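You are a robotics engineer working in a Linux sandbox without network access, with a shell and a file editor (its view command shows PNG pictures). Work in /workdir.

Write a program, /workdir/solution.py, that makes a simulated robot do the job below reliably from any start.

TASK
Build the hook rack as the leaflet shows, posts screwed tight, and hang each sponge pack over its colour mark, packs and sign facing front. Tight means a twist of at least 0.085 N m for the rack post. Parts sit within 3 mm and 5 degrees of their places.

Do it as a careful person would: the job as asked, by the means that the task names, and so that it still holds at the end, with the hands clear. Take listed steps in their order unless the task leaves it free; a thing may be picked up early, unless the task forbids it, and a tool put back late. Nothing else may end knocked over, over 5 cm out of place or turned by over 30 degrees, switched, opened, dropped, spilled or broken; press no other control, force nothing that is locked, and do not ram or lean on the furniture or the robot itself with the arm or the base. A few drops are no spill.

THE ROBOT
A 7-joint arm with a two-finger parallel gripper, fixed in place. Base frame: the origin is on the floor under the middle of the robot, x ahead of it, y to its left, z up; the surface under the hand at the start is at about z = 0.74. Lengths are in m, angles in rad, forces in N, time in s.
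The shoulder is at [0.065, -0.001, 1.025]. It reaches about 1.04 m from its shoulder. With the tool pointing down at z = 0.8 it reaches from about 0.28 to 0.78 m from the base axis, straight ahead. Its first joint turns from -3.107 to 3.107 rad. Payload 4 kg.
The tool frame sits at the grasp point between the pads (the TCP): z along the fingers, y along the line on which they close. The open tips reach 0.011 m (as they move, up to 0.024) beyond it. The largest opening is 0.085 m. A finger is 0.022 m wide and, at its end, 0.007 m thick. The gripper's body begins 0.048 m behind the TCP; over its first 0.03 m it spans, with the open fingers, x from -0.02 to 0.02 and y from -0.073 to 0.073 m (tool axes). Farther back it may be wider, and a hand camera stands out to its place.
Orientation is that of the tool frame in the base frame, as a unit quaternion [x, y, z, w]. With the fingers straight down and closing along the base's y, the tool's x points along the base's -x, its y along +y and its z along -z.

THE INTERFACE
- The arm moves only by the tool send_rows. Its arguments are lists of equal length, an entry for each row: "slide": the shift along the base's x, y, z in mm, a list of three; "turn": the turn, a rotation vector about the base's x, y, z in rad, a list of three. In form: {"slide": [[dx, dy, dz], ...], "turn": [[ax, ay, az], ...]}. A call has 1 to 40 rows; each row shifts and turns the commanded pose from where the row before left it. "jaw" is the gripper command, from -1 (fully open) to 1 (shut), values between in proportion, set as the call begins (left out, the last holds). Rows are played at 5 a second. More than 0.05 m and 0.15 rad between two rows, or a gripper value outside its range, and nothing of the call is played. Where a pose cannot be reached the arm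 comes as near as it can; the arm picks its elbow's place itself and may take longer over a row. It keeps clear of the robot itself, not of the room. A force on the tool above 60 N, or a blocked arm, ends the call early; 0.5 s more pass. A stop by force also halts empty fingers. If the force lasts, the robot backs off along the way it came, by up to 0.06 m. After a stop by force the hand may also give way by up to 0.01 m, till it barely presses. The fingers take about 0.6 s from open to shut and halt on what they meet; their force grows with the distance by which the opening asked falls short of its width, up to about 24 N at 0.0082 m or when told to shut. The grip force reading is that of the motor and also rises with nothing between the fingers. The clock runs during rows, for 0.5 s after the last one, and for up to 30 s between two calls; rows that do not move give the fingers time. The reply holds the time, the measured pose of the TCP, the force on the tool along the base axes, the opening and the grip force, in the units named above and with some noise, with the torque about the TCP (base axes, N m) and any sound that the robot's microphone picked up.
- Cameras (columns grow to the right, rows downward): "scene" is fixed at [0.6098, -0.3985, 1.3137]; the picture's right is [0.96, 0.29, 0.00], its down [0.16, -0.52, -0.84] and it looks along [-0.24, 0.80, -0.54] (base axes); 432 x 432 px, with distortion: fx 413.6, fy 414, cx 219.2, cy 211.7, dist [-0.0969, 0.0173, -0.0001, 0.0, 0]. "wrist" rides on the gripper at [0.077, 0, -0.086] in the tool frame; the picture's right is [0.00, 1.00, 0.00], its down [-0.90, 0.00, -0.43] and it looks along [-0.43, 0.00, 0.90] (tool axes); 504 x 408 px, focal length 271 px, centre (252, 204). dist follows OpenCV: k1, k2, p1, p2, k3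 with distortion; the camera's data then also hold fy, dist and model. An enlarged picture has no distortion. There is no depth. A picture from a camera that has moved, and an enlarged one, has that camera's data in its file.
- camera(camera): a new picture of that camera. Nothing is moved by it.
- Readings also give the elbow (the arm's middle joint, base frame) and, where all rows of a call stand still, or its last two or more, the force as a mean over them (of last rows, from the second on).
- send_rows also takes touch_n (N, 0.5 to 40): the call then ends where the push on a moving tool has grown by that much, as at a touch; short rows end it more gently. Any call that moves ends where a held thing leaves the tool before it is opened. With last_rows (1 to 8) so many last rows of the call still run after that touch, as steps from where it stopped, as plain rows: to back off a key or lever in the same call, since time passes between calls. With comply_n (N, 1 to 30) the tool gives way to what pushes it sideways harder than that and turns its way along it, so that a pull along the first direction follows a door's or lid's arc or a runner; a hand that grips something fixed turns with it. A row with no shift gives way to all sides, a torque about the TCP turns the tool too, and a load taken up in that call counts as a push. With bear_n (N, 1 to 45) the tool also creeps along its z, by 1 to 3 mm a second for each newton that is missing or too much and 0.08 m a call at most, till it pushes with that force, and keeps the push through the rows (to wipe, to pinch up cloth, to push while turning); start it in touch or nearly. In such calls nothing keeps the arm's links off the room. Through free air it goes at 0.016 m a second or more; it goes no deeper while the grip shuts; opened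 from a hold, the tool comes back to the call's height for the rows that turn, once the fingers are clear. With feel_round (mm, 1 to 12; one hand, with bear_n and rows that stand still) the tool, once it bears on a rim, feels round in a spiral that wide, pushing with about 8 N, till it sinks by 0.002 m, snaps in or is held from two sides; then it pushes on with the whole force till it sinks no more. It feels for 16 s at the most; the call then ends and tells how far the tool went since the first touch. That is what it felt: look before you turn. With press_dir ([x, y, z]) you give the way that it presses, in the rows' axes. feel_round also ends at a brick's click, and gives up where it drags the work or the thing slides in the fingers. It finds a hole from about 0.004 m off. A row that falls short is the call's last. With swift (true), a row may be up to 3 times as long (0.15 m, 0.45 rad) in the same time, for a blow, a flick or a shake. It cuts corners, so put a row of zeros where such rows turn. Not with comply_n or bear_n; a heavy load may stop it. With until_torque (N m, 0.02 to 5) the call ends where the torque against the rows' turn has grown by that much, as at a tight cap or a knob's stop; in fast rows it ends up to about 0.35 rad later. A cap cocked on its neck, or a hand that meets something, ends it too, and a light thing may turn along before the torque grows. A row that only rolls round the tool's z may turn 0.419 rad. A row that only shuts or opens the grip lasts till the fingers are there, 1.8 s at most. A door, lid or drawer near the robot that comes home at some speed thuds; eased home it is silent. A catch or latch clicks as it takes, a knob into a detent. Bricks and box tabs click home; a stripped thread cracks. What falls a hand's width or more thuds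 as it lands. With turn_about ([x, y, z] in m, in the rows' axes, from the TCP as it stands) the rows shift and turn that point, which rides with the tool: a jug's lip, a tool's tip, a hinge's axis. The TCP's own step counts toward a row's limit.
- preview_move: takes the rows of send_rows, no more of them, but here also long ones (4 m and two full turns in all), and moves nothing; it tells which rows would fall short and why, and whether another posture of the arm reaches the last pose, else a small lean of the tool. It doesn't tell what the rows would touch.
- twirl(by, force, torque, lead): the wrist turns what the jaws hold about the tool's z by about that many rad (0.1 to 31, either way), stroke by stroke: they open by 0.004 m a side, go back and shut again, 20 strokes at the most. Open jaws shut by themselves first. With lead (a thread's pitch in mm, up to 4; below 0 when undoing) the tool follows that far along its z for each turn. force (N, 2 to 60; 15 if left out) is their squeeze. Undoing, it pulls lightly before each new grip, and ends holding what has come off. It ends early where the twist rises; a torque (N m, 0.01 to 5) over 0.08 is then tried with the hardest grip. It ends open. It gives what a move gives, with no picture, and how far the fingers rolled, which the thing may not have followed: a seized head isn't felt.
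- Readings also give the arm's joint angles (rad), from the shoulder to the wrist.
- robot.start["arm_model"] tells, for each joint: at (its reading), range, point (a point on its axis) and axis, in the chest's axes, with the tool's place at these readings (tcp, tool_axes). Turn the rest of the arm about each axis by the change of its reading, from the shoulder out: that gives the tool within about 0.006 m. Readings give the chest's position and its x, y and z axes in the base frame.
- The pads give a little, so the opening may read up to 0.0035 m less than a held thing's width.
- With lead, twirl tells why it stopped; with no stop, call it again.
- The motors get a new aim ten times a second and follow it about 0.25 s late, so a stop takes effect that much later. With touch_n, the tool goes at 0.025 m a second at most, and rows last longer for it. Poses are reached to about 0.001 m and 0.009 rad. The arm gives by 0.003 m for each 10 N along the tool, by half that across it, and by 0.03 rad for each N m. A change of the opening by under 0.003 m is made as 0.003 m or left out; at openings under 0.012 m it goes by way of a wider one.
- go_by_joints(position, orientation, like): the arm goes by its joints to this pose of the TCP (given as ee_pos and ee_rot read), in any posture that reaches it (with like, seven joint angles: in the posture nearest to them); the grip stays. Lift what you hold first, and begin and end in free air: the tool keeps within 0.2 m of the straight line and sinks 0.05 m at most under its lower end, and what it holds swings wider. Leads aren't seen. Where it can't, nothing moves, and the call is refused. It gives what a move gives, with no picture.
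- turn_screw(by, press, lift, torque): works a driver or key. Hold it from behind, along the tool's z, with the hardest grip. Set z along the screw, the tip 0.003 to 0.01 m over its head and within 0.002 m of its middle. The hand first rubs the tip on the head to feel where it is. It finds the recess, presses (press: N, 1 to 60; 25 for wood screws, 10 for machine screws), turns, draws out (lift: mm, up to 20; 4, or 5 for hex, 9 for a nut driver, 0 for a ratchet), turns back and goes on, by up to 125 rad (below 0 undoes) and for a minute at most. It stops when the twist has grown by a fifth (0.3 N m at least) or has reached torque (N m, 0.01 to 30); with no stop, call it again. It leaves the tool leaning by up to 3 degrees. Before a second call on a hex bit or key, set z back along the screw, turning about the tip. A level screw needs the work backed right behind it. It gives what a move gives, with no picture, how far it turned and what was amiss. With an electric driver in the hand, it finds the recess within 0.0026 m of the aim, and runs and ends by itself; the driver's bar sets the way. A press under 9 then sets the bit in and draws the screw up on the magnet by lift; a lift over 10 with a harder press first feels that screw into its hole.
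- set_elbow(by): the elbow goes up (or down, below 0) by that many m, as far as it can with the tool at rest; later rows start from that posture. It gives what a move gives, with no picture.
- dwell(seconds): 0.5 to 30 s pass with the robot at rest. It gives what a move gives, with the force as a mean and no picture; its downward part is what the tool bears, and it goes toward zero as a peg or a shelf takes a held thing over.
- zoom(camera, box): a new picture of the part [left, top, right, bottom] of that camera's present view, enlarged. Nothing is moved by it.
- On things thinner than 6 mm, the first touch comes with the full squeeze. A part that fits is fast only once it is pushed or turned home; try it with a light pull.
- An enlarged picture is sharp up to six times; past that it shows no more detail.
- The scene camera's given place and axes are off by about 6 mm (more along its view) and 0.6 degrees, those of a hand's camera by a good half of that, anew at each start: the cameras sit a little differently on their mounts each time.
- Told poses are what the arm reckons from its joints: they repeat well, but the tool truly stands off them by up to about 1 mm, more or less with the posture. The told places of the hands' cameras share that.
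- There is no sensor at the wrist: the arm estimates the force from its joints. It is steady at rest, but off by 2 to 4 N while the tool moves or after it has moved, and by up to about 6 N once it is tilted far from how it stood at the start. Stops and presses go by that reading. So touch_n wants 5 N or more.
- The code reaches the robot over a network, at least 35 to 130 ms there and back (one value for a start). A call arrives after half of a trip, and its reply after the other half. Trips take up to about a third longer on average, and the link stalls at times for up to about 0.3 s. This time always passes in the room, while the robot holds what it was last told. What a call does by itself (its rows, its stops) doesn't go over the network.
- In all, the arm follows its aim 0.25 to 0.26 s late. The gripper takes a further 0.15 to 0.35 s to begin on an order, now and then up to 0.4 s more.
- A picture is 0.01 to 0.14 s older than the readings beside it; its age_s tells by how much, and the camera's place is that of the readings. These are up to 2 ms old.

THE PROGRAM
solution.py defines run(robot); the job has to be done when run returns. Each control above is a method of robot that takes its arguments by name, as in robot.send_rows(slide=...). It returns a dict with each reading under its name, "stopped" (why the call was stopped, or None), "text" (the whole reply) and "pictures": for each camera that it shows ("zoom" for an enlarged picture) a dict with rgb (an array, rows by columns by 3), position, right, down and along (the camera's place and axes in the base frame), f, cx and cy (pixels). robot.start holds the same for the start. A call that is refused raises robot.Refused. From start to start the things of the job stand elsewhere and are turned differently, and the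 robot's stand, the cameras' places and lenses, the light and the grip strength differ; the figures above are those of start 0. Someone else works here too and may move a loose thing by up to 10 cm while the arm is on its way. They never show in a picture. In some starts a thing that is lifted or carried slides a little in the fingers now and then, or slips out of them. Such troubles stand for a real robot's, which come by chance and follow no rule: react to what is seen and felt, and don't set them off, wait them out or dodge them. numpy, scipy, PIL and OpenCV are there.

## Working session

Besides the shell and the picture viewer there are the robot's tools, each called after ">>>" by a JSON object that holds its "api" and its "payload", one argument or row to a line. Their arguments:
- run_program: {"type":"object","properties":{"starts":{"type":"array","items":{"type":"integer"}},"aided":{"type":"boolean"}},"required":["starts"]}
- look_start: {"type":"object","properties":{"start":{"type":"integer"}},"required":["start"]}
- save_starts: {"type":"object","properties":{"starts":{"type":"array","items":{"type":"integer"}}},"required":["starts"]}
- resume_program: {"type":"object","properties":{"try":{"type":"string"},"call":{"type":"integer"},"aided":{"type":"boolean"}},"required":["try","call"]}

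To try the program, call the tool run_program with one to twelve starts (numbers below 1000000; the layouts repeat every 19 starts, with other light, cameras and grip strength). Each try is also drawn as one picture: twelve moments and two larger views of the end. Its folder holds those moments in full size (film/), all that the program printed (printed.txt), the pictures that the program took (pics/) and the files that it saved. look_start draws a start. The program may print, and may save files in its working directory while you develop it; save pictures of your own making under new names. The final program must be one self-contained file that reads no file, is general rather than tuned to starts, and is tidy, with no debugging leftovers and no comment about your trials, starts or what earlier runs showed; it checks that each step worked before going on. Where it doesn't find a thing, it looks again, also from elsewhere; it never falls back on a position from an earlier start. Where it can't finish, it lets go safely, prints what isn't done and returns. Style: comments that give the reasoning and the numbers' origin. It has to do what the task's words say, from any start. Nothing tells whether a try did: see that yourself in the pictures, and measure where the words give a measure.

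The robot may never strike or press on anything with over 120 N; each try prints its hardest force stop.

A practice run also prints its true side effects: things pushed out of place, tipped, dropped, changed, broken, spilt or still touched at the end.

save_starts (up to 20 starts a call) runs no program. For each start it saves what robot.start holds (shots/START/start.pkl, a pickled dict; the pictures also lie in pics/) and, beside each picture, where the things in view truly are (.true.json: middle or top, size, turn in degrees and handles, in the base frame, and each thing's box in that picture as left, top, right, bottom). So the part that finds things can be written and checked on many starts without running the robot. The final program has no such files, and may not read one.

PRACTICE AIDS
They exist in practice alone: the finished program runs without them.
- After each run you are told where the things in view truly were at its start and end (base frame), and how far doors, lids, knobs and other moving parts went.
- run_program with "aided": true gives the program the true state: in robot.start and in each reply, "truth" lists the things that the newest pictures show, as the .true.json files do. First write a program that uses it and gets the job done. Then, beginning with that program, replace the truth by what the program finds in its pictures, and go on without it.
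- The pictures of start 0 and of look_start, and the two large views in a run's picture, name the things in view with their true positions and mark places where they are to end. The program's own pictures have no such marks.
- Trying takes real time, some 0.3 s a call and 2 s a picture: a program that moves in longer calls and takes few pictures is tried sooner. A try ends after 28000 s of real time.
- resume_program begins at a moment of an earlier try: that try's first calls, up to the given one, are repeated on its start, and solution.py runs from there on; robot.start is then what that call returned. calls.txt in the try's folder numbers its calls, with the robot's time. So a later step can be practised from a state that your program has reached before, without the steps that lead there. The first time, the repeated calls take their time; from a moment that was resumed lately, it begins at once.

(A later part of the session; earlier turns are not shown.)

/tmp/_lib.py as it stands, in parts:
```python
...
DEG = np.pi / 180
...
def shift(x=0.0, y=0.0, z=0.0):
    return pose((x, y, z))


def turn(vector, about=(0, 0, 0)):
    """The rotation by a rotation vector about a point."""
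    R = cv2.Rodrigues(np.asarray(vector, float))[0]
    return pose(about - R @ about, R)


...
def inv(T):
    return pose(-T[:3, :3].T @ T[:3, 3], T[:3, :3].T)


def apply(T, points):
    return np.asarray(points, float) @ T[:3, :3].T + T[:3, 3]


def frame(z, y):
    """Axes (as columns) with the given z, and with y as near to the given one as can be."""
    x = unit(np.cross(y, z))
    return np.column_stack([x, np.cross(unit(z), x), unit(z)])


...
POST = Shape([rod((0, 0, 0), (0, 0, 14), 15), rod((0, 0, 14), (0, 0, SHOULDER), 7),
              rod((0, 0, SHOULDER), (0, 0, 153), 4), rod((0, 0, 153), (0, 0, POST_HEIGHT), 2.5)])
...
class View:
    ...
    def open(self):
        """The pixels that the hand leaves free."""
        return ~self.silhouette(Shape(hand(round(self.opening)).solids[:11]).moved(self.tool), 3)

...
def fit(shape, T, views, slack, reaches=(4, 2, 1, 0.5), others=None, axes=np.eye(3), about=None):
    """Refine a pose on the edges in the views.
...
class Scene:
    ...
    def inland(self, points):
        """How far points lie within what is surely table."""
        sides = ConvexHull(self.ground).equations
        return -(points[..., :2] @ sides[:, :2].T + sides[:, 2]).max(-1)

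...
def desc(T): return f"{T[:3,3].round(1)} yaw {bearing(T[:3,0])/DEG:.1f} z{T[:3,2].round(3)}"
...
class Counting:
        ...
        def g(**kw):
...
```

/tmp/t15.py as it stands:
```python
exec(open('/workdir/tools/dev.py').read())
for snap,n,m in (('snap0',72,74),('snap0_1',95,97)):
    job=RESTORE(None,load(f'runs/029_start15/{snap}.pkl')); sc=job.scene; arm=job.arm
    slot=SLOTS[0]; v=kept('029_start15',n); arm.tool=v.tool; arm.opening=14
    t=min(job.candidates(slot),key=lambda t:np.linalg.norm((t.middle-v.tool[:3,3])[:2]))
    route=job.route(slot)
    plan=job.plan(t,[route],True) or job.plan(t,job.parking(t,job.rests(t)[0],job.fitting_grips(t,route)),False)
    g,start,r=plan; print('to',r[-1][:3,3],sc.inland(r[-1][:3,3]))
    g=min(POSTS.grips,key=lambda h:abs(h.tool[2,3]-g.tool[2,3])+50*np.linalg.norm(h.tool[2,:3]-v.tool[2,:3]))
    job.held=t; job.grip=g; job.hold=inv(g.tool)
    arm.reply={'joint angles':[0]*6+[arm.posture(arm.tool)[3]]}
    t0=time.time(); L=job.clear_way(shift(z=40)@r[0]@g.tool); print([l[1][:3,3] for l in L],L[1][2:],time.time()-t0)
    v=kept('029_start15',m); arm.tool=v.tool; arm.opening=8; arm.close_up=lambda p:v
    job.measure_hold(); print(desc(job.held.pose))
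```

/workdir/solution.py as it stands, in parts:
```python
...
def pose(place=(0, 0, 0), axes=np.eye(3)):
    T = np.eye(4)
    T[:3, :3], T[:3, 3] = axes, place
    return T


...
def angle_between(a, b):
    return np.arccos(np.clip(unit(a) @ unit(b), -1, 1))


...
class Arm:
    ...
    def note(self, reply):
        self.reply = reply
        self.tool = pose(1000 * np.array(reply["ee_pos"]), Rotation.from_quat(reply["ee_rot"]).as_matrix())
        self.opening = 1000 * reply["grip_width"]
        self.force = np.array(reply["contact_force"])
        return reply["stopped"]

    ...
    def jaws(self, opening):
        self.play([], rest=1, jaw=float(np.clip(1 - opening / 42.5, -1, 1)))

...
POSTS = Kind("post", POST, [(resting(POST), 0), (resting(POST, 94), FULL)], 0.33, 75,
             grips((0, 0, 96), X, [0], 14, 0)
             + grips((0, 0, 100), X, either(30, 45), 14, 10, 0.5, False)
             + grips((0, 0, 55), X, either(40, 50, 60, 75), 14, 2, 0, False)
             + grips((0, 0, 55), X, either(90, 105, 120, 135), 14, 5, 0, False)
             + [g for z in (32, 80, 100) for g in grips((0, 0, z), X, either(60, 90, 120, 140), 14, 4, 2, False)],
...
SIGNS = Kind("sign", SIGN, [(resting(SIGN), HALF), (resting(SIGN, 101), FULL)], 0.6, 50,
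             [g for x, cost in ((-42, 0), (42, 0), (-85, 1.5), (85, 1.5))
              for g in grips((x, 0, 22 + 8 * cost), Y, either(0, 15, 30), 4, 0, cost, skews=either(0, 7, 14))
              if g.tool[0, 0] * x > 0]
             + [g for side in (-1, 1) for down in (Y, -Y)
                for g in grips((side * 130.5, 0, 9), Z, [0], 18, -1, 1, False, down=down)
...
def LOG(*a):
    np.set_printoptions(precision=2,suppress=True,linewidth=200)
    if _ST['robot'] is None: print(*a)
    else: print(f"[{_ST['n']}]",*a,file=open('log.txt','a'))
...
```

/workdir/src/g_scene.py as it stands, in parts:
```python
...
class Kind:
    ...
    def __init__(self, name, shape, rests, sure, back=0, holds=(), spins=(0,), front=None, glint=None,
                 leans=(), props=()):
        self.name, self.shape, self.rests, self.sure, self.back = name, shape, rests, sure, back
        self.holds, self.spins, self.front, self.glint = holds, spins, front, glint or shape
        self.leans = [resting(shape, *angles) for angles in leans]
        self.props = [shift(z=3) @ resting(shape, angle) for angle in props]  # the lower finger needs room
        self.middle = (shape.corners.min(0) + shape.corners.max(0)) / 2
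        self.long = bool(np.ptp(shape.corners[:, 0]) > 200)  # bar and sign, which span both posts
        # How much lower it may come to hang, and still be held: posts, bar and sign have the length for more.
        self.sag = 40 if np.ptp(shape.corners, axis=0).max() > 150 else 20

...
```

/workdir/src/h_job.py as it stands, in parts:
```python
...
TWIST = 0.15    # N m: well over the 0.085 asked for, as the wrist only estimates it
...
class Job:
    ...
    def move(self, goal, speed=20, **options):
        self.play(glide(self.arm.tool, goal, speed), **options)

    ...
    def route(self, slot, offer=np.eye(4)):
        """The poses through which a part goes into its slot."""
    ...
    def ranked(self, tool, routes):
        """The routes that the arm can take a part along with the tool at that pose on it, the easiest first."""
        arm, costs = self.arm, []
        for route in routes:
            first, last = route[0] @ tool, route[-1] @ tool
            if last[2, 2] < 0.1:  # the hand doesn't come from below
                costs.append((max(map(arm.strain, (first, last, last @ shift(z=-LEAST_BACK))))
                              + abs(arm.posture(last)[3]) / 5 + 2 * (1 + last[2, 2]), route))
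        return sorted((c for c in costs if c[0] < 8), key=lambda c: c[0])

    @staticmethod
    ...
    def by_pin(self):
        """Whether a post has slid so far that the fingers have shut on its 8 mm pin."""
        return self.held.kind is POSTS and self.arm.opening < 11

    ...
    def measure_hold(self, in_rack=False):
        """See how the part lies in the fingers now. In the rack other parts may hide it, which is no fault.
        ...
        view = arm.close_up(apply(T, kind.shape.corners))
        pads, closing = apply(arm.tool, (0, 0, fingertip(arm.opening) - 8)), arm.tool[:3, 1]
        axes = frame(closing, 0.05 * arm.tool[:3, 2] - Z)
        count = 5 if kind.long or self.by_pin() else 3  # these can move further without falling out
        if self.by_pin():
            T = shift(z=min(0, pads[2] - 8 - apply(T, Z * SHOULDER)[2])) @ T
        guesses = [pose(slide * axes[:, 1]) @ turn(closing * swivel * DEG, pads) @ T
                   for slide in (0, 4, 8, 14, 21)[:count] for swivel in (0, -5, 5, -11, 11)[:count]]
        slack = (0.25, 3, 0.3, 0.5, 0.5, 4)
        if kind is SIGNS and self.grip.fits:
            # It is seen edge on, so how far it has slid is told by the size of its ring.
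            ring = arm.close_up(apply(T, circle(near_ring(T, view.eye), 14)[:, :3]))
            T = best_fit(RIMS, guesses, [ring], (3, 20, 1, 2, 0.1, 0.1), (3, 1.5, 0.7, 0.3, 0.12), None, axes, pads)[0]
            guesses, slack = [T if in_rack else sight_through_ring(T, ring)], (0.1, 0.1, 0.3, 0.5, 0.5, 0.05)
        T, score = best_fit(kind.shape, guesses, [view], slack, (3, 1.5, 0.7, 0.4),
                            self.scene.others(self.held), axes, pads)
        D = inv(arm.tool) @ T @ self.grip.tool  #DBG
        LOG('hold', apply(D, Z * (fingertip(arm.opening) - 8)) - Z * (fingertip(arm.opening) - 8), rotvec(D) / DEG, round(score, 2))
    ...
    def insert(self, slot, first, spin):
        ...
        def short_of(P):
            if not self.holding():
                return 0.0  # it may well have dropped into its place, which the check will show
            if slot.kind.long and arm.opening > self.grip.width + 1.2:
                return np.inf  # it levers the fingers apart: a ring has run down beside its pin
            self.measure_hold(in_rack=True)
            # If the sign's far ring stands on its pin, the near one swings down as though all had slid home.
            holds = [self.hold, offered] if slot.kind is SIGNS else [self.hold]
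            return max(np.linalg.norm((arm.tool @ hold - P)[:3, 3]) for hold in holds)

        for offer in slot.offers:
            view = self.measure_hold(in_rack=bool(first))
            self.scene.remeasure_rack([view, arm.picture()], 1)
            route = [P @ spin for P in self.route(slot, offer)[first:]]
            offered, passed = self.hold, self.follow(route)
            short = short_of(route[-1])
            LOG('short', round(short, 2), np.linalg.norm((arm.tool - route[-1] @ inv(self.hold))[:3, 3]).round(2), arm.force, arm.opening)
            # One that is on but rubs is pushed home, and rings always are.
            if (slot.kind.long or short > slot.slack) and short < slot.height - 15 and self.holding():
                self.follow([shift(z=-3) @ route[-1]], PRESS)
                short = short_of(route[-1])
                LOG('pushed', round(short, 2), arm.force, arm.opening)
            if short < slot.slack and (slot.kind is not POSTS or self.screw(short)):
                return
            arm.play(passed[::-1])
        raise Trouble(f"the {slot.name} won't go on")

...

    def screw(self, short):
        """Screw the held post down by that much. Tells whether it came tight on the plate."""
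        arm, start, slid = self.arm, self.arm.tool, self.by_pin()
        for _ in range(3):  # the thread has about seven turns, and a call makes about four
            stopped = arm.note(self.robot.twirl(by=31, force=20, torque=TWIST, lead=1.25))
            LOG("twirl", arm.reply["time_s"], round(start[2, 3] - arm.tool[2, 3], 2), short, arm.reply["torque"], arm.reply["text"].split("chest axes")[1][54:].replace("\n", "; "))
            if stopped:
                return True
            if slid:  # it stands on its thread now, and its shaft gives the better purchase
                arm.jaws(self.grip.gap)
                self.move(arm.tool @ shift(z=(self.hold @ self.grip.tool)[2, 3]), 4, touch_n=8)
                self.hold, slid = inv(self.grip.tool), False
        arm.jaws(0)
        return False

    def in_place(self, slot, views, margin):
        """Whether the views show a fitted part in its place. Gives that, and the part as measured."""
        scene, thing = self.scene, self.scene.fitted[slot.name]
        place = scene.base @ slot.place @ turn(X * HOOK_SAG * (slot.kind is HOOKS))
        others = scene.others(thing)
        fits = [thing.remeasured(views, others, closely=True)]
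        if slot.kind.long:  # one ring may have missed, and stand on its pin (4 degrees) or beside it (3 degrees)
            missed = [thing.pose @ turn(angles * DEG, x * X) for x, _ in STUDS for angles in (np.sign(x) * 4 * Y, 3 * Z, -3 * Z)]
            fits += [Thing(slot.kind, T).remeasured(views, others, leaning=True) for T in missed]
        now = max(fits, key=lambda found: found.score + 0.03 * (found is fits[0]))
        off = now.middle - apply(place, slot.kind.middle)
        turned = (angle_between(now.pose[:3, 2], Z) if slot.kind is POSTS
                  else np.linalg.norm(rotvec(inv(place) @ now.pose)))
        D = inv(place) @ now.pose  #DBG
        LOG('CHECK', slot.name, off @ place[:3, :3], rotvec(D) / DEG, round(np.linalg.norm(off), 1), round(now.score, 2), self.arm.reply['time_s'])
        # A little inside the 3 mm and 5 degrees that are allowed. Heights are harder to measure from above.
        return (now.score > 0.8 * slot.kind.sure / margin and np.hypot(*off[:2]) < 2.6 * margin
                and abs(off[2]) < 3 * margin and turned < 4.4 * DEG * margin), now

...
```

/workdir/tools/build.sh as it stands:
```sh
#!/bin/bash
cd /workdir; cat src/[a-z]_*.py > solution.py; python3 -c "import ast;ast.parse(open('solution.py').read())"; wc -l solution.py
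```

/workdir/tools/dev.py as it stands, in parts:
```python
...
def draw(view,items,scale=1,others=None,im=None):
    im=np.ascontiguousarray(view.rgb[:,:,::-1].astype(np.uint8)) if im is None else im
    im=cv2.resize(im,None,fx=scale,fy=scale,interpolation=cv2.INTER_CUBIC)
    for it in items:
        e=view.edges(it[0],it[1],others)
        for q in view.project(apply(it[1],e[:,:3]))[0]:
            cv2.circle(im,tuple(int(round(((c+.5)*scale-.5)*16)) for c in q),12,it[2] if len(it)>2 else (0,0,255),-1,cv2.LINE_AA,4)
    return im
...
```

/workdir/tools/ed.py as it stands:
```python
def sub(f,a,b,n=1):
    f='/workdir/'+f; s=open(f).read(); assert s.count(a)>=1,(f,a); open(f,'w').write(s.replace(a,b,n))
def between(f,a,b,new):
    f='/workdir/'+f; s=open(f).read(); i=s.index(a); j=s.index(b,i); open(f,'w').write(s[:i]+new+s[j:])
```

```bash
cd /workdir && python3 - <<'E'
exec(open('/workdir/tools/ed.py').read())
sub('src/h_job.py','''        """The routes that the arm can take a part along with the tool at that pose on it, the easiest first."""
''','''        """The routes that the arm can take a part along with the tool at that pose on it.

        The easiest come first, and those that end well away from the table's edge.
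        """
''')
sub('src/h_job.py',"""        return sorted((c for c in costs if c[0] < 8), key=lambda c: c[0])
""","""        inland = self.scene.inland(np.array([route[-1][:3, 3] for _, route in costs]).reshape(-1, 3))
        return sorted(((cost + brink, route) for (cost, route), brink in zip(costs, 2.5 - inland.clip(0, 100) / 40)
                       if cost < 8), key=lambda c: c[0])
""")
E
cat >> /tmp/t15.py <<'E'
    ims=globals().get('ims',[])+[draw(v,[(POST,job.held.pose)],1.5)]
    for sl in (24,27,30,33,36,40):
        T=arm.tool@inv(g.tool); pads_=apply(arm.tool,(0,0,16)); axes=frame(arm.tool[:3,1],0.05*arm.tool[:3,2]-Z)
        T,s=fit(POST,shift(z=-sl)@T,[v],(0.25,3,.3,.5,.5,4),(3,1.5,.7,.4),None,axes,pads_); print(sl,desc(T),round(s,2))
cv2.imwrite('view/a.png',np.hstack(ims))
E
python3 /tmp/t15.py | grep -v plan
```

```text
to [670.   193.45 740.  ] 125.03849814175157
[array([733.21, 282.25, 883.44]), array([663.  , 195.32, 917.54]), array([663.  , 195.32, 917.54])] (np.float64(-1.724644031812228), -6.283185307179586, array([-0.,  0.,  0.])) 0.3651399612426758
hold [25.44 -1.27 34.64] [ 1.07 10.41 -0.68] 0.4
[396.16 183.07 743.55] yaw -60.26 z[-0.15 -0.12  0.98]
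24 [374.85 166.46 757.73] yaw -60.42 z[0.03 0.01 1.  ] 0.14
27 [377.6  168.42 756.93] yaw -60.42 z[ 0. -0.  1.] 0.17
30 [377.08 168.52 752.6 ] yaw -60.43 z[ 0.01 -0.01  1.  ] 0.18
33 [376.75 168.11 750.67] yaw -60.42 z[ 0.01 -0.    1.  ] 0.18
36 [373.88 165.92 745.63] yaw -60.43 z[0.03 0.01 1.  ] 0.17
40 [375.79 167.47 742.52] yaw -60.42 z[0.02 0.   1.  ] 0.15
to [437.12 450.32 752.1 ] 186.67778186061776
[array([707.83, 126.07, 934.58]), array([437.11, 450.32, 934.58]), array([437.11, 450.32, 934.58])] (np.float64(-2.38136984011391), 0, array([ 0.,  0., -0.])) 1.5794482231140137
hold [ 4.45  0.24 27.91] [ 0.04 10.52 -0.01] 0.51
[450.35 469.28 767.22] yaw -38.61 z[-0.11 -0.14  0.98]
24 [436.14 452.04 768.48] yaw -38.63 z[ 0.   -0.01  1.  ] 0.25
27 [436.08 451.83 765.5 ] yaw -38.63 z[ 0.   -0.01  1.  ] 0.27
30 [435.78 451.43 762.86] yaw -38.63 z[ 0.01 -0.    1.  ] 0.28
33 [436.61 452.34 759.65] yaw -38.63 z[-0.   -0.01  1.  ] 0.29
36 [437.1  453.15 757.42] yaw -38.63 z[-0.   -0.02  1.  ] 0.31
40 [436.39 452.21 751.67] yaw -38.63 z[ 0.   -0.01  1.  ] 0.3
```

View /workdir/view/a.png

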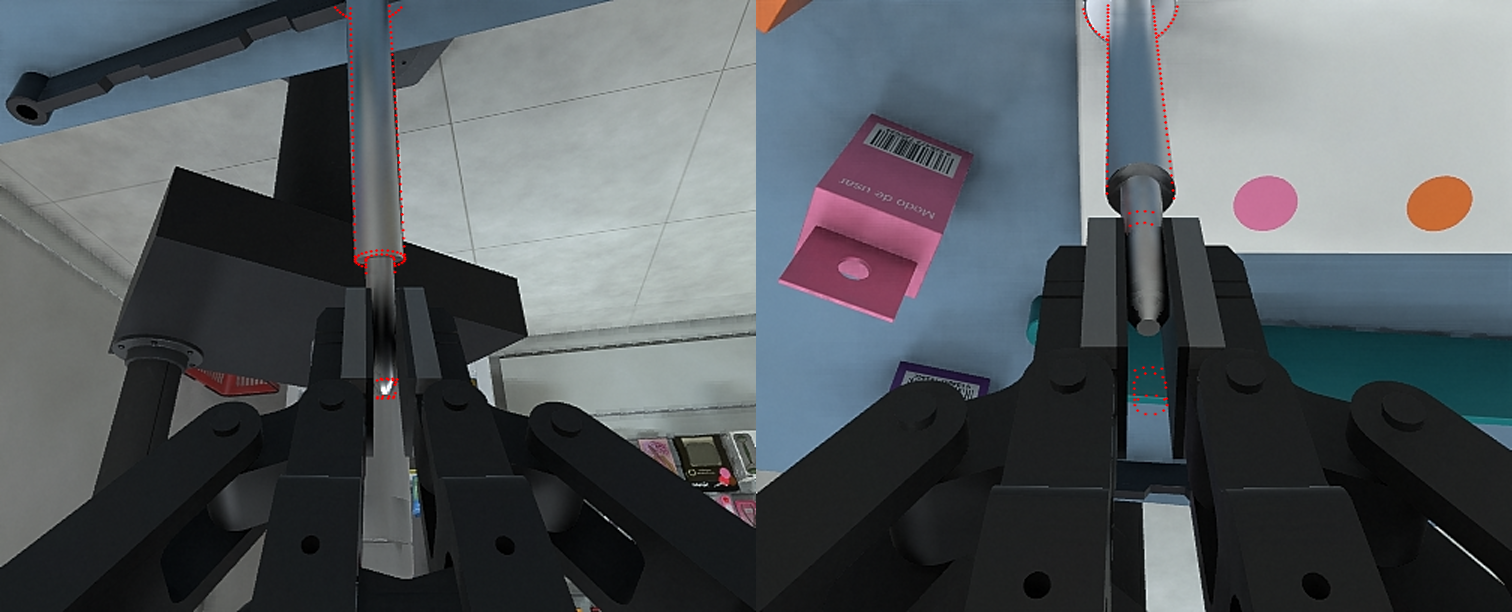

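```bash
cd /workdir && python3 - <<'E'
exec(open('/workdir/tools/ed.py').read())
sub('src/g_scene.py',"self.sag = 40 if","self.sag = 45 if")
s=open('/tmp/t15.py').read()
i=s.index("    for sl in (24"); j=s.index("cv2.imwrite")
s=s[:i]+'''    T0=arm.tool@inv(g.tool); pads_=apply(arm.tool,(0,0,16)); axes=frame(arm.tool[:3,1],0.05*arm.tool[:3,2]-Z); R=[]
    for xs in (0.25,3):
      R=[]
      for sl in range(24,56,4):
        for sw in range(-20,21,4):
          T,s=fit(POST,turn(arm.tool[:3,1]*sw*DEG,pads_)@shift(z=-sl)@T0,[v],(xs,3,.3,.5,.5,4),(3,1.5,.7,.4),None,axes,pads_); R.append((s,sl,sw,T))
      R.sort(key=lambda r:-r[0])
      for r in R[:3]: print(xs,round(r[0],2),r[1],r[2],apply(inv(arm.tool),apply(r[3],(0,0,140))),desc(r[3]))
    ims[-1]=draw(v,[(POST,R[0][3])],1.5)
'''+s[j:]
open('/tmp/t15.py','w').write(s)
E
python3 /tmp/t15.py | grep -v plan | grep -v array
```

```text
to [670.   193.45 740.  ] 125.03849814175157
hold [25.44 -1.27 34.64] [ 1.07 10.41 -0.68] 0.4
[396.16 183.07 743.55] yaw -60.26 z[-0.15 -0.12  0.98]
0.25 0.44 40 12 [ 0.41 -0.35 16.23] [401.74 187.39 746.07] yaw -60.05 z[-0.17 -0.14  0.97]
0.25 0.43 40 20 [-0.06 -0.26 15.66] [412.76 194.14 750.4 ] yaw -59.86 z[-0.25 -0.19  0.95]
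0.25 0.42 40 16 [-0.03 -0.47 15.49] [402.4  186.9  746.98] yaw -60.16 z[-0.18 -0.13  0.97]
3 0.48 44 16 [-2.75 -0.41 21.36] [404.97 188.3  745.36] yaw -60.05 z[-0.23 -0.16  0.96]
3 0.47 44 20 [-3.07 -0.4  21.7 ] [407.14 189.75 746.15] yaw -60.03 z[-0.25 -0.17  0.95]
3 0.45 40 16 [-2.49 -0.38 19.52] [406.23 189.33 746.97] yaw -60.00 z[-0.23 -0.17  0.96]
to [437.12 450.32 752.1 ] 186.67778186061776
hold [ 4.45  0.24 27.91] [ 0.04 10.52 -0.01] 0.51
[450.35 469.28 767.22] yaw -38.61 z[-0.11 -0.14  0.98]
0.25 0.55 44 4 [ 1.11  0.62 25.07] [446.08 463.02 749.6 ] yaw -38.63 z[-0.06 -0.08  0.99]
0.25 0.54 40 12 [ 1.02  0.27 22.65] [452.84 472.55 753.75] yaw -38.62 z[-0.11 -0.15  0.98]
0.25 0.54 44 8 [ 1.2   0.58 23.06] [446.89 464.21 751.75] yaw -38.61 z[-0.07 -0.09  0.99]
3 0.63 40 8 [ 4.75  0.21 18.02] [447.62 465.69 756.58] yaw -38.63 z[-0.06 -0.08  0.99]
3 0.6 44 8 [ 4.05  0.35 19.16] [447.37 465.41 755.47] yaw -38.62 z[-0.06 -0.08  0.99]
3 0.56 44 4 [ 3.18  0.43 21.49] [446.39 463.64 753.04] yaw -38.63 z[-0.05 -0.07  1.  ]
```

View /workdir/view/a.png

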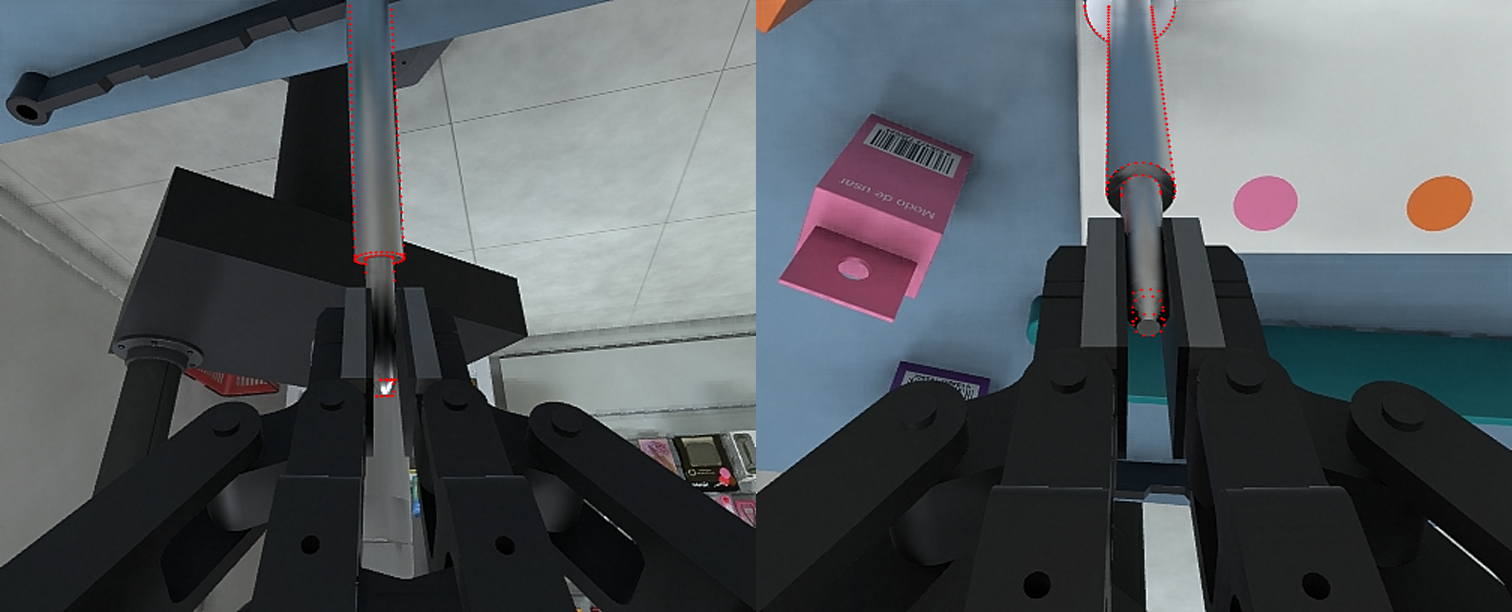

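```bash
cd /workdir && python3 - <<'E'
exec(open('/workdir/tools/ed.py').read())
sub('src/h_job.py',"        slack = (0.25, 3, 0.3, 0.5, 0.5, 4)\n","        slack = (3 if self.by_pin() else 0.25, 3, 0.3, 0.5, 0.5, 4)\n")
between('src/h_job.py','    def screw(self','    def in_place','''    def screw(self, P):
        """Screw down the held post, which stands on its stud at that pose. Tells whether it came tight."""
        arm, start = self.arm, self.arm.tool
        if self.by_pin() or angle_between(arm.tool[:3, 2], -Z) > 2.5 * DEG:  # the hand has to turn about its axis
            arm.jaws(self.grip.gap)
            self.move(P @ self.grip.tool, 4, touch_n=8)
            self.hold = inv(self.grip.tool)
            LOG('regrip')
        for _ in range(3):  # the thread has about seven turns, and a call makes about four
            stopped = arm.note(self.robot.twirl(by=31, force=20, torque=TWIST, lead=1.25))
            LOG("twirl", arm.reply["time_s"], round(start[2, 3] - arm.tool[2, 3], 2), arm.reply["torque"], arm.reply["text"].split("chest axes")[1][54:].replace("\\n", "; "))
            if stopped:
                return True
        arm.jaws(0)
        return False

''')
sub('src/h_job.py',"self.screw(short)","self.screw(shift(z=short) @ route[-1])")
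between('src/h_job.py','            self.measure_hold(in_rack=True)\n            # If the sign','\n        for offer in slot.offers','''            felt = np.linalg.norm((arm.tool @ offered - P)[:3, 3])
            if slot.kind is POSTS and felt < slot.slack:
                return felt  # it is pushed along its length, so unlike the others it can't have swung aside
            self.measure_hold(in_rack=True)
            seen = np.linalg.norm((arm.tool @ self.hold - P)[:3, 3])
            # If the sign's far ring stands on its pin, the near one swings down as though all had slid home.
            return max(felt, seen) if slot.kind is SIGNS else seen
''')
E
bash tools/build.sh; grep -h "twirl" runs/02[589]*/log.txt | sed 's/.*fingers rolled//' | sort | uniq -c | sort -rn | head -20; python3 -m pyflakes solution.py 2>&1 | head; timeout 500 python3 tools/drops.py post,pack,hook 0 14
```

```text
2249 solution.py
     10 : 15.708; strokes: 6
      7 : 9.442; strokes: 6; stopped: the twist at the wrist rose to the torque asked for
      7 : 15.533; strokes: 6
      6 : 15.882; strokes: 6
      5 : 15.359; strokes: 6
      3 : 9.652; strokes: 6; stopped: the twist at the wrist rose to the torque asked for
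      3 : 8.762; strokes: 6; stopped: the twist at the wrist rose to the torque asked for
      2 : 9.006; strokes: 6; stopped: the twist at the wrist rose to the torque asked for
      2 : 8.762; strokes: 5; stopped: the twist at the wrist rose to the torque asked for
      1 : 9.983; strokes: 6; stopped: it turns too hard, or the strokes slip, at about 0.13 N m
      1 : 9.826; strokes: 6; stopped: the twist at the wrist rose to the torque asked for
      1 : 9.634; strokes: 7; stopped: the twist at the wrist rose to the torque asked for
      1 : 9.547; strokes: 6; stopped: the twist at the wrist rose to the torque asked for
      1 : 9.128; strokes: 5; stopped: the twist at the wrist rose to the torque asked for
      1 : 8.954; strokes: 5; stopped: the twist at the wrist rose to the torque asked for
      1 : 8.744; strokes: 6; stopped: the twist at the wrist rose to the torque asked for
      1 : 8.587; strokes: 6; stopped: the twist at the wrist rose to the torque asked for
      1 : 8.587; strokes: 5; stopped: the twist at the wrist rose to the torque asked for
      1 : 8.57; strokes: 6; stopped: the twist at the wrist rose to the torque asked for
      1 : 16.057; strokes: 6
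python3.13: No module named pyflakes
0 left pack [-56 -17  34] 90 FAIL 3s
1 right hook [ 60 -76   7] 171 h31>171 h9>171 h9>171 h9>171 h9>171 h9>171 FAIL 45s
12 left hook [-69  32  20] 90 FAIL 3s
['post', 'pack', 'hook'] failed 3
```

```bash
cd /workdir && for k in post bar sign; do grep -h "CHECK.*$k" runs/02*/log.txt | sed 's/.*CHECK[^[]*\[//; s/\].*\] / /' | awk -v k=$k '{z=$3<0?-$3:$3; h=sqrt($1*$1+$2*$2); a[int(z)]++; b[int(h)]++} END{printf "%s z:",k; for(i=0;i<7;i++) printf " %d",a[i]; printf " xy:"; for(i=0;i<7;i++) printf " %d",b[i]; print ""}'; done
```

```text
post z: 36 23 5 0 0 0 0 xy: 62 2 0 0 0 0 0
bar z: 19 10 4 0 0 0 0 xy: 33 1 0 1 0 0 0
sign z: 21 32 2 1 3 3 0 xy: 22 33 6 2 1 2 2
```

>>> {"api": "run_program", "payload": {
  "starts": [13,15,17,4],
  "aided": true
}}

```text
start 13: the program ran to its end; ended at 1023 s after 467 calls; force stops 0; side effects: none; picture: runs/030_start13/film.png
truly, at the start (base frame, m): hook rack base middle [0.518, 0.343, 0.751], turned -52.0 degrees; notched bar middle [0.414, 0.141, 0.749], turned -45.0 degrees; saddle hook middle [0.55, 0.099, 0.771], turned -48.0 degrees; saddle hook middle [0.58, 0.065, 0.771], turned -48.0 degrees; saddle hook middle [0.611, 0.032, 0.771], turned -48.0 degrees; pink sponge pack middle [0.326, 0.475, 0.785], turned 87.0 degrees; orange sponge pack middle [0.454, 0.582, 0.785], turned -67.0 degrees; purple sponge pack middle [0.244, 0.335, 0.785], turned -33.0 degrees; hook rack sign middle [0.371, 0.327, 0.766], turned 135.0 degrees; rack post middle [0.687, 0.216, 0.75], turned 33.0 degrees; rack post middle [0.805, 0.191, 0.818], turned 115.0 degrees; hook holder middle [0.596, 0.08, 0.76], turned -48.0 degrees; hook rack leaflet middle [0.719, 0.574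, 0.873], turned -52.0 degrees
truly, at the end (base frame, m): hook rack base middle [0.519, 0.343, 0.751], turned -52.0 degrees; notched bar middle [0.546, 0.364, 0.881], turned -52.0 degrees; saddle hook middle [0.566, 0.29, 0.876], turned -52.0 degrees; saddle hook middle [0.48, 0.401, 0.876], turned -52.0 degrees; saddle hook middle [0.522, 0.347, 0.876], turned -52.0 degrees; pink sponge pack middle [0.478, 0.399, 0.838], turned -52.0 degrees; orange sponge pack middle [0.519, 0.344, 0.838], turned -52.0 degrees; purple sponge pack middle [0.563, 0.288, 0.838], turned -53.0 degrees; hook rack sign middle [0.546, 0.364, 0.916], turned -52.0 degrees; rack post middle [0.623, 0.265, 0.831], turned -63.0 degrees; rack post middle [0.47, 0.463, 0.831], turned 176.0 degrees; hook holder middle [0.596, 0.08, 0.76], turned -48.0 degrees; hook rack leaflet middle [0.719, 0.574, 0.873], turned -52.0 degrees; address label middle [0.285, 0.653, 0.815], turned -45.0 degrees
truly, parts that move: brown carton back top flap turns from 90 (shut) to 0 (open) degrees: 0 at the start, 0 to 0 on the way, 0 at the end; brown carton right top flap turns from 90 (shut) to 0 (open) degrees: -0 at the start, -0 to -0 on the way, -0 at the end; brown carton right wall turns from 90 (shut) to 0 (open) degrees: 2 at the start, 2 to 2 on the way, 2 at the end; brown carton right bottom flap turns from 90 (shut) to 0 (open) degrees: -0 at the start, -0 to -0 on the way, -0 at the end; brown carton back bottom flap turns from 90 (shut) to 0 (open) degrees: 0 at the start, 0 to 0 on the way, 0 at the end; brown carton back wall turns from 90 (shut) to 0 (open) degrees: 178 at the start, 178 to 178 on the way, 178 at the end
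DONE

start 15: the program ran to its end; ended at 329 s after 192 calls; force stops 0; side effects: none; picture: runs/030_start15/film.png
truly, at the start (base frame, m): hook rack base middle [0.513, 0.345, 0.751], turned -39.0 degrees; notched bar middle [0.371, 0.213, 0.749], turned -37.0 degrees; saddle hook middle [0.538, 0.082, 0.771], turned -58.0 degrees; saddle hook middle [0.562, 0.043, 0.771], turned -58.0 degrees; saddle hook middle [0.585, 0.005, 0.771], turned -58.0 degrees; pink sponge pack middle [0.33, 0.461, 0.785], turned -64.0 degrees; orange sponge pack middle [0.372, 0.556, 0.785], turned 102.0 degrees; purple sponge pack middle [0.25, 0.363, 0.785], turned -53.0 degrees; hook rack sign middle [0.418, 0.283, 0.766], turned -43.0 degrees; rack post middle [0.733, 0.289, 0.818], turned 113.0 degrees; rack post middle [0.708, 0.126, 0.818], turned 158.0 degrees; face powder box middle [0.11, 0.52, 0.752], turned -45.0 degrees; address label middle [0.285, 0.653, 0.815], turned -45.0 degrees; mascara box middle [0.177, 0.601, 0.751], turned -45.0 degrees; label feeder middle [0.33, 0.697, 0.777], turned -45.0 degrees
truly, at the end (base frame, m): hook rack base middle [0.513, 0.345, 0.751], turned -39.0 degrees; notched bar middle [0.371, 0.213, 0.749], turned -37.0 degrees; saddle hook middle [0.538, 0.082, 0.771], turned -58.0 degrees; saddle hook middle [0.562, 0.043, 0.771], turned -58.0 degrees; saddle hook middle [0.585, 0.005, 0.771], turned -58.0 degrees; pink sponge pack middle [0.33, 0.461, 0.785], turned -64.0 degrees; orange sponge pack middle [0.372, 0.556, 0.785], turned 102.0 degrees; purple sponge pack middle [0.25, 0.363, 0.785], turned -53.0 degrees; hook rack sign middle [0.418, 0.283, 0.766], turned -43.0 degrees; rack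 post middle [0.45, 0.433, 0.83], turned 128.0 degrees; rack post middle [0.291, 0.42, 0.818], turned -151.0 degrees; hook holder middle [0.58, 0.055, 0.76], turned -58.0 degrees; hook rack leaflet middle [0.657, 0.609, 0.873], turned -49.0 degrees; address label middle [0.285, 0.653, 0.815], turned -45.0 degrees
truly, parts that move: brown carton right top flap turns from 90 (shut) to 0 (open) degrees: -0 at the start, -0 to -0 on the way, -0 at the end; brown carton back top flap turns from 90 (shut) to 0 (open) degrees: 0 at the start, 0 to 0 on the way, 0 at the end; brown carton right bottom flap turns from 90 (shut) to 0 (open) degrees: -0 at the start, -0 to -0 on the way, -0 at the end; brown carton back bottom flap turns from 90 (shut) to 0 (open) degrees: 0 at the start, 0 to 0 on the way, 0 at the end; brown carton right wall turns from 90 (shut) to 0 (open) degrees: 2 at the start, 2 to 2 on the way, 2 at the end
Setback: the arm stopped: stopped in row 21: the held thing left the tool; the commanded pose is now the measured one
Setback: there is no clear way for the hand
Setback: there is no clear way for the hand
Setback: there is no clear way for the hand
Setback: there is no clear way for the hand
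('NOT DONE', 'left post')

start 17: the program ran to its end; ended at 1457 s after 685 calls; force stops 0; side effects: none; picture: runs/030_start17/film.png
truly, at the start (base frame, m): hook rack base middle [0.494, 0.395, 0.751], turned -35.0 degrees; notched bar middle [0.331, 0.287, 0.749], turned -44.0 degrees; saddle hook middle [0.492, 0.178, 0.746], turned -135.0 degrees; saddle hook middle [0.558, 0.117, 0.771], turned -54.0 degrees; saddle hook middle [0.584, 0.08, 0.771], turned -54.0 degrees; pink sponge pack middle [0.297, 0.489, 0.785], turned -37.0 degrees; orange sponge pack middle [0.333, 0.54, 0.785], turned -65.0 degrees; purple sponge pack middle [0.184, 0.398, 0.785], turned -48.0 degrees; hook rack sign middle [0.405, 0.3, 0.766], turned -45.0 degrees; rack post middle [0.699, 0.293, 0.818], turned 105.0 degrees; rack post middle [0.677, 0.225, 0.75], turned 171.0 degrees; label feeder middle [0.294, 0.733, 0.777], turned -45.0 degrees; hook rack leaflet middle [0.696, 0.571, 0.873], turned -29.0 degrees; hook holder middle [0.575, 0.13, 0.76], turned -54.0 degrees
truly, at the end (base frame, m): hook rack base middle [0.494, 0.395, 0.751], turned -35.0 degrees; notched bar middle [0.513, 0.424, 0.881], turned 145.0 degrees; saddle hook middle [0.554, 0.36, 0.877], turned -35.0 degrees; saddle hook middle [0.439, 0.44, 0.877], turned -35.0 degrees; saddle hook middle [0.497, 0.4, 0.877], turned -35.0 degrees; pink sponge pack middle [0.436, 0.435, 0.838], turned -35.0 degrees; orange sponge pack middle [0.494, 0.395, 0.838], turned -35.0 degrees; purple sponge pack middle [0.55, 0.355, 0.838], turned -35.0 degrees; hook rack sign middle [0.514, 0.424, 0.916], turned -35.0 degrees; rack post middle [0.411, 0.496, 0.831], turned -11.0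 degrees; rack post middle [0.616, 0.352, 0.831], turned -73.0 degrees; hook holder middle [0.576, 0.13, 0.76], turned -54.0 degrees; hook rack leaflet middle [0.696, 0.571, 0.873], turned -29.0 degrees; address label middle [0.25, 0.688, 0.815], turned -45.0 degrees
truly, parts that move: brown carton back top flap turns from 90 (shut) to 0 (open) degrees: 0 at the start, 0 to 0 on the way, 0 at the end; brown carton back wall turns from 90 (shut) to 0 (open) degrees: 178 at the start, 178 to 178 on the way, 178 at the end; brown carton back bottom flap turns from 90 (shut) to 0 (open) degrees: 0 at the start, 0 to 0 on the way, 0 at the end; brown carton right top flap turns from 90 (shut) to 0 (open) degrees: -0 at the start, -0 to -0 on the way, -0 at the end; brown carton right wall turns from 90 (shut) to 0 (open) degrees: 2 at the start, 2 to 2 on the way, 2 at the end; brown carton right bottom flap turns from 90 (shut) to 0 (open) degrees: -0 at the start, -0 to -0 on the way, -0 at the end
Setback: no grip takes the hook to its place
Setback: no grip takes the hook to its place
DONE

start 4: the program ran to its end; ended at 946 s after 436 calls; force stops 0; side effects: none; picture: runs/030_start4/film.png
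truly, at the start (base frame, m): hook rack base middle [0.438, 0.414, 0.751], turned -62.0 degrees; notched bar middle [0.326, 0.189, 0.749], turned 144.0 degrees; saddle hook middle [0.495, 0.164, 0.771], turned -27.0 degrees; saddle hook middle [0.535, 0.144, 0.771], turned -27.0 degrees; saddle hook middle [0.575, 0.123, 0.771], turned -27.0 degrees; pink sponge pack middle [0.205, 0.46, 0.785], turned -62.0 degrees; orange sponge pack middle [0.319, 0.592, 0.785], turned -52.0 degrees; purple sponge pack middle [0.147, 0.418, 0.785], turned -38.0 degrees; hook rack sign middle [0.359, 0.295, 0.766], turned -47.0 degrees; rack post middle [0.652, 0.315, 0.818], turned 141.0 degrees; rack post middle [0.601, 0.236, 0.818], turned 148.0 degrees; hook holder middle [0.545, 0.163, 0.76], turned -27.0 degrees; lip balm middle [0.643, 0.014, 0.773], turned -45.0 degrees; wrapped soap middle [0.59, -0.039, 0.765], turned -45.0 degrees; face cream jar middle [0.694, 0.065, 0.762], turned -45.0 degrees; roll-on perfume middle [0.742, 0.113, 0.78], turned -45.0 degrees
truly, at the end (base frame, m): hook rack base middle [0.438, 0.415, 0.751], turned -62.0 degrees; notched bar middle [0.469, 0.431, 0.881], turned -62.0 degrees; saddle hook middle [0.476, 0.356, 0.876], turned -62.0 degrees; saddle hook middle [0.443, 0.418, 0.876], turned -62.0 degrees; saddle hook middle [0.41, 0.479, 0.876], turned -62.0 degrees; pink sponge pack middle [0.406, 0.477, 0.838], turned -62.0 degrees; orange sponge pack middle [0.438, 0.415, 0.838], turned -62.0 degrees; purple sponge pack middle [0.471, 0.353, 0.838], turned -62.0 degrees; hook rack sign middle [0.469, 0.43, 0.916], turned -62.0 degrees; rack post middle [0.528, 0.321, 0.831], turned 147.0 degrees; rack post middle [0.411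, 0.541, 0.831], turned -175.0 degrees; hook holder middle [0.545, 0.163, 0.76], turned -26.0 degrees; hook rack leaflet middle [0.596, 0.631, 0.873], turned -52.0 degrees; address label middle [0.179, 0.688, 0.815], turned -45.0 degrees
truly, parts that move: brown carton back top flap turns from 90 (shut) to 0 (open) degrees: 0 at the start, 0 to 0 on the way, 0 at the end; brown carton right top flap turns from 90 (shut) to 0 (open) degrees: -0 at the start, -0 to -0 on the way, -0 at the end; brown carton back bottom flap turns from 90 (shut) to 0 (open) degrees: 0 at the start, 0 to 0 on the way, 0 at the end; brown carton right bottom flap turns from 90 (shut) to 0 (open) degrees: -0 at the start, -0 to -0 on the way, -0 at the end; brown carton back wall turns from 90 (shut) to 0 (open) degrees: 178 at the start, 178 to 178 on the way, 178 at the end; brown carton right wall turns from 90 (shut) to 0 (open) degrees: 2 at the start, 2 to 2 on the way, 2 at the end
DONE
```

```bash
cd /workdir && grep -h -E "level|TRUE" runs/030_start{13,17,4}/log.txt | cut -c1-330; sed 's/stopped in row//' runs/030_start15/log.txt | grep -v -E "elbow|hover" | cut -c1-170 | tail -n +3; echo; awk '/SNAP 5 0/,/SNAP 6/' runs/030_start17/log.txt | grep -E "close |plan|TROUBLE|hold" | cut -c1-130 | head -40
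```

```text
[446] level [-1.1 -2.9  1.9] [-1.2 -0.3  2.1] 6.0 6.0
[467] TRUE bar[0,34,141]y0t0 hook[71,4,136]y0t4 hook[-70,5,136]y0t4 hook[-1,5,136]y0t4 pack[-69,2,98]y0t1 pack[-1,1,98]y0t1 pack[70,1,98]y-1t1 sign[0,34,176]y0t0 post[125,34,91]y-11t0 post[-125,35,91]y-132t0
[674] level [ 1.1 -0.1  1. ] [1.3 3.9 0.9] 5.8999999999999995 5.8999999999999995
[685] TRUE bar[-1,35,141]y-180t0 hook[69,6,137]y0t4 hook[-71,5,137]y0t4 hook[0,6,137]y0t4 pack[-70,-1,98]y0t1 pack[0,0,98]y0t0 pack[69,-1,98]y0t1 sign[0,35,176]y0t0 post[-126,35,91]y24t0 post[125,35,91]y-38t0
[406] level [-1.2 -0.1 -0.2] [-3.4  4.6 -1.4] 6.0 6.0
[436] TRUE bar[0,35,141]y0t1 hook[70,6,136]y0t4 hook[0,6,136]y0t4 hook[-70,5,136]y0t4 pack[-70,1,98]y0t1 pack[0,0,98]y0t1 pack[70,0,98]y0t1 sign[1,34,176]y0t1 post[125,35,91]y-151t0 post[-124,35,91]y-113t0
[57] SNAP 0 0 time 64.9
[63] close post [733.8 289.3 739.7] yaw 37.4 z[-0. -0.  1.] 0.54 [ 0.04  0.01 -0.68]
[63] plan post True inf None
[63] plan post False 2.98 (14, 30, array([ 0.  , -0.5 , -0.87]), array([586.21,   0.37,   0.5 ,  -0.64]), array([519.96,   0.73,   0.53,  -1.33]))
[70] closed 14.1 36.3 [-2.   2.6  1.4]
[72] hold [-2.49  0.01  4.75] [0.02 0.2  0.01] 0.42
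[74] hold [-5.69 -0.04 10.74] [0.05 0.22 0.03] 0.43
[76] hold [-4.35 -0.03  7.83] [ 0.08 -0.1   0.04] 0.42
[86] close post [671.2 193.2 740.3] yaw 74.8 z[-0. -0.  1.] 0.54 [ 1.32 -0.13  1.05]
[86] plan post True 0.01 (14, 30, array([ 0.,  0., -1.]), array([656.38,  -0.  ,   1.25,  -0.05]), array([608.2 ,  -0.  ,   1.13,   0.02]))
[93] closed 14.1 36.0 [-1.5  3.2 -0.7]
[95] hold [ 0.14  0.02 10.04] [ 0.14  0.97 -0.01] 0.43
[96] stopped [438.5 448.8 949. ] [-0.8  0.5 -0.2] 0.0  21: the held thing left the tool; the commanded pose is now the measured on None
[96] TROUBLE the arm stopped:  21: the held thing left the tool; the commanded pose is now the measured one 
[108] close post [446.8 444.5 733.7] yaw -37.8 z[-0.01  0.03  1.  ] 0.19 [ 7.59 -0.91 -6.37]
[108] stock sign417,283,765:0.82 bar370,213,748:0.70 pack372,556,785:0.75 pack250,363,784:0.81 pack330,461,785:0.77 post708,126,818:0.67 holder581,55,760:0.64 hook562,44,
[108] SNAP 0 1 time 161.8
[114] close post [708.4 126.5 739.9] yaw 39.1 z[-0. -0.  1.] 0.56 [-0.09  0.23  0.23]
[114] plan post True 1.55 (14, 30, array([ 0.,  0., -1.]), array([675.55,  -0.  ,   1.31,  -0.03]), array([608.2 ,  -0.  ,   1.13,   1.33]))
[121] closed 13.6 36.3 [-1.4  3.4  1.4]
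[123] hold [0.02 0.01 1.42] [ 0.33 -0.1   0.  ] 0.63
[123] TROUBLE there is no clear way for the hand 
[125] stopped [641.2 149.3 861.1] [-1.1  3.   0.6] 13.6  22: the force on the tool changed by as much as was asked; the commanded po None
[127] SNAP 0 2 time 200.7
[134] close post [641.8 149.6 740.1] yaw 104.6 z[-0. -0.  1.] 0.57 [0.47 0.41 0.07]
[134] plan post True 0.27 (14, 30, array([ 0.,  0., -1.]), array([617.5 ,  -0.  ,   1.13,   0.  ]), array([608.2 ,  -0.  ,   1.13,   1.33]))
[141] closed 14.1 36.0 [-0.6  1.8  0.4]
[143] hold [-0.04  0.01 -0.86] [-0.34 -0.12 -0.01] 0.55
[143] TROUBLE there is no clear way for the hand 
[145] stopped [291.1 419.8 860. ] [-0.9  2.5  2. ] 13.6  22: the force on the tool changed by as much as was asked; the commanded po None
[147] SNAP 0 3 time 243.1
[155] close post [290.7 420.1 739.8] yaw -31.1 z[-0. -0.  1.] 0.55 [-0.41  0.07 -0.25]
[155] plan post True 0.27 (14, 30, array([ 0.,  0., -1.]), array([500.06,  -0.  ,   0.87,  -0.04]), array([608.2 ,  -0.  ,   1.13,   1.33]))
[162] closed 14.1 36.2 [-2.5  0.4 -0.1]
[164] hold [ 0.04 -0.06  0.97] [ 0.04  0.37 -0.  ] 0.45
[164] TROUBLE there is no clear way for the hand 
[166] stopped [291.2 420.1 860.9] [-1.1  1.9 -0.3] 14.1  22: the force on the tool changed by as much as was asked; the commanded po None
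[168] SNAP 0 4 time 279.4
[175] close post [291.5 420.6 740.1] yaw -29.5 z[-0. -0.  1.] 0.55 [0.21 0.35 0.09]
[175] plan post True 0.27 (14, 30, array([ 0.,  0., -1.]), array([501.  ,   0.  ,   0.87,  -0.01]), array([608.2 ,  -0.  ,   1.13,   1.33]))
[182] closed 14.1 35.9 [-0.9  2.2  1.6]
[184] hold [ 0.05 -0.24  1.21] [-0.28  0.13  0.  ] 0.49
[184] TROUBLE there is no clear way for the hand 
[186] stopped [290.7 420.1 860.6] [-0.9  3.4  2.2] 14.1  22: the force on the tool changed by as much as was asked; the commanded po None
[190] SNAP 99 5 time 325.4
[192] TRUE bar[-27,-192,9]y2t0 hook[185,-189,31]y-19t3 hook[228,-204,31]y-19t3 hook[270,-219,31]y-19t3 pack[-215,-25,45]y-25t0 pack[-242,75,45]y141t0 pack[-216,-152,45]y-

[271] close hook [506.1 203.8 748.6] yaw -129.6 z[-0.7   0.71  0.01] 0.64 [ 0.12 -1.13  1.07]
[271] plan hook True inf None
[271] plan hook False inf None
[271] plan hook False inf None
[271] plan hook False 2.48 (12.6, 28.6, array([-0.87,  0.  , -0.5 ]), array([428.02,   1.07,   0.59,   0.62]), array([656.65,  -0.
[280] hold [ 0.33 -0.03  0.46] [ 0.29 -0.21 -0.01] 0.68
[283] hold [ 0.05  0.01 -0.11] [ 0.43 -0.78 -0.03] 0.67
[285] hold [ 0.24 -0.11  0.2 ] [ 0.42 -0.58  0.01] 0.66
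[295] close hook [573.4 213.6 748.3] yaw 49.1 z[ 0.71 -0.7   0.01] 0.66 [ 0.37 -1.38 -2.6 ]
[295] plan hook True inf None
[295] plan hook False inf None
[295] plan hook False inf None
[295] plan hook False 2.12 (3.5, 19.5, array([-0.94, -0.34, -0.  ]), array([501.82,  -0.2 ,   0.46,   0.58]), array([560.35,   0.0
[304] hold [ 0.12 -0.27 -0.7 ] [ 0.22 -0.91 -0.3 ] 0.5
[306] hold [ 0.1  -0.3  -0.79] [ 0.22 -1.52 -0.26] 0.46
[308] hold [-0.06 -0.27  0.05] [ 0.14 -6.05 -0.07] 0.47
[318] close hook [632.  214.8 748.3] yaw 12.7 z[ 0.25 -0.97 -0.  ] 0.62 [ 0.43  1.74 -2.71]
[318] plan hook True inf None
[318] plan hook False inf None
[318] plan hook False inf None
[318] plan hook False 1.88 (3.5, 19.5, array([-0.94, -0.34, -0.  ]), array([560.43,   0.05,   0.58,  -0.18]), array([560.24,   0.0
[327] hold [-0.07 -0.07  0.32] [0.02 0.59 0.04] 0.5
[329] hold [-0.02 -0.1   0.17] [-0.01  0.87  0.16] 0.48
[331] hold [ 0.07 -0.06 -0.18] [-0.06  2.02  0.23] 0.49
[341] close hook [632.7 213.6 747.7] yaw 10.3 z[ 0.25 -0.97 -0.01] 0.61 [-0.29  0.45 -3.66]
[341] plan hook True inf None
[341] plan hook False inf None
[341] plan hook False inf None
[341] plan hook False 1.88 (3.5, 19.5, array([-0.94, -0.34, -0.  ]), array([560.46,   0.05,   0.58,  -0.17]), array([560.06,   0.0
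[350] hold [-0.02  0.02 -0.03] [-0.07 -0.19  0.16] 0.49
[352] hold [ 0.04 -0.03 -0.06] [-0.    0.76  0.05] 0.5
[354] hold [ 0.05 -0.09 -0.19] [0.01 0.33 0.06] 0.48
[364] close hook [632.1 213.3 748. ] yaw 12.0 z[ 0.24 -0.97 -0.  ] 0.61 [ 0.09 -0.01 -2.59]
[364] plan hook True inf None
[364] plan hook False inf None
[364] plan hook False inf None
[364] plan hook False 1.89 (3.5, 19.5, array([-0.94, -0.34, -0.  ]), array([559.58,   0.05,   0.58,  -0.19]), array([559.84,   0.0
[373] hold [ 0.07  0.02 -0.74] [-0.07 -1.43  0.15] 0.54
[375] hold [-0.04 -0.12 -0.47] [ 0.07 -2.22 -0.08] 0.47
[377] hold [-0.11 -0.09 -0.41] [-0.   -1.59  0.08] 0.51
```

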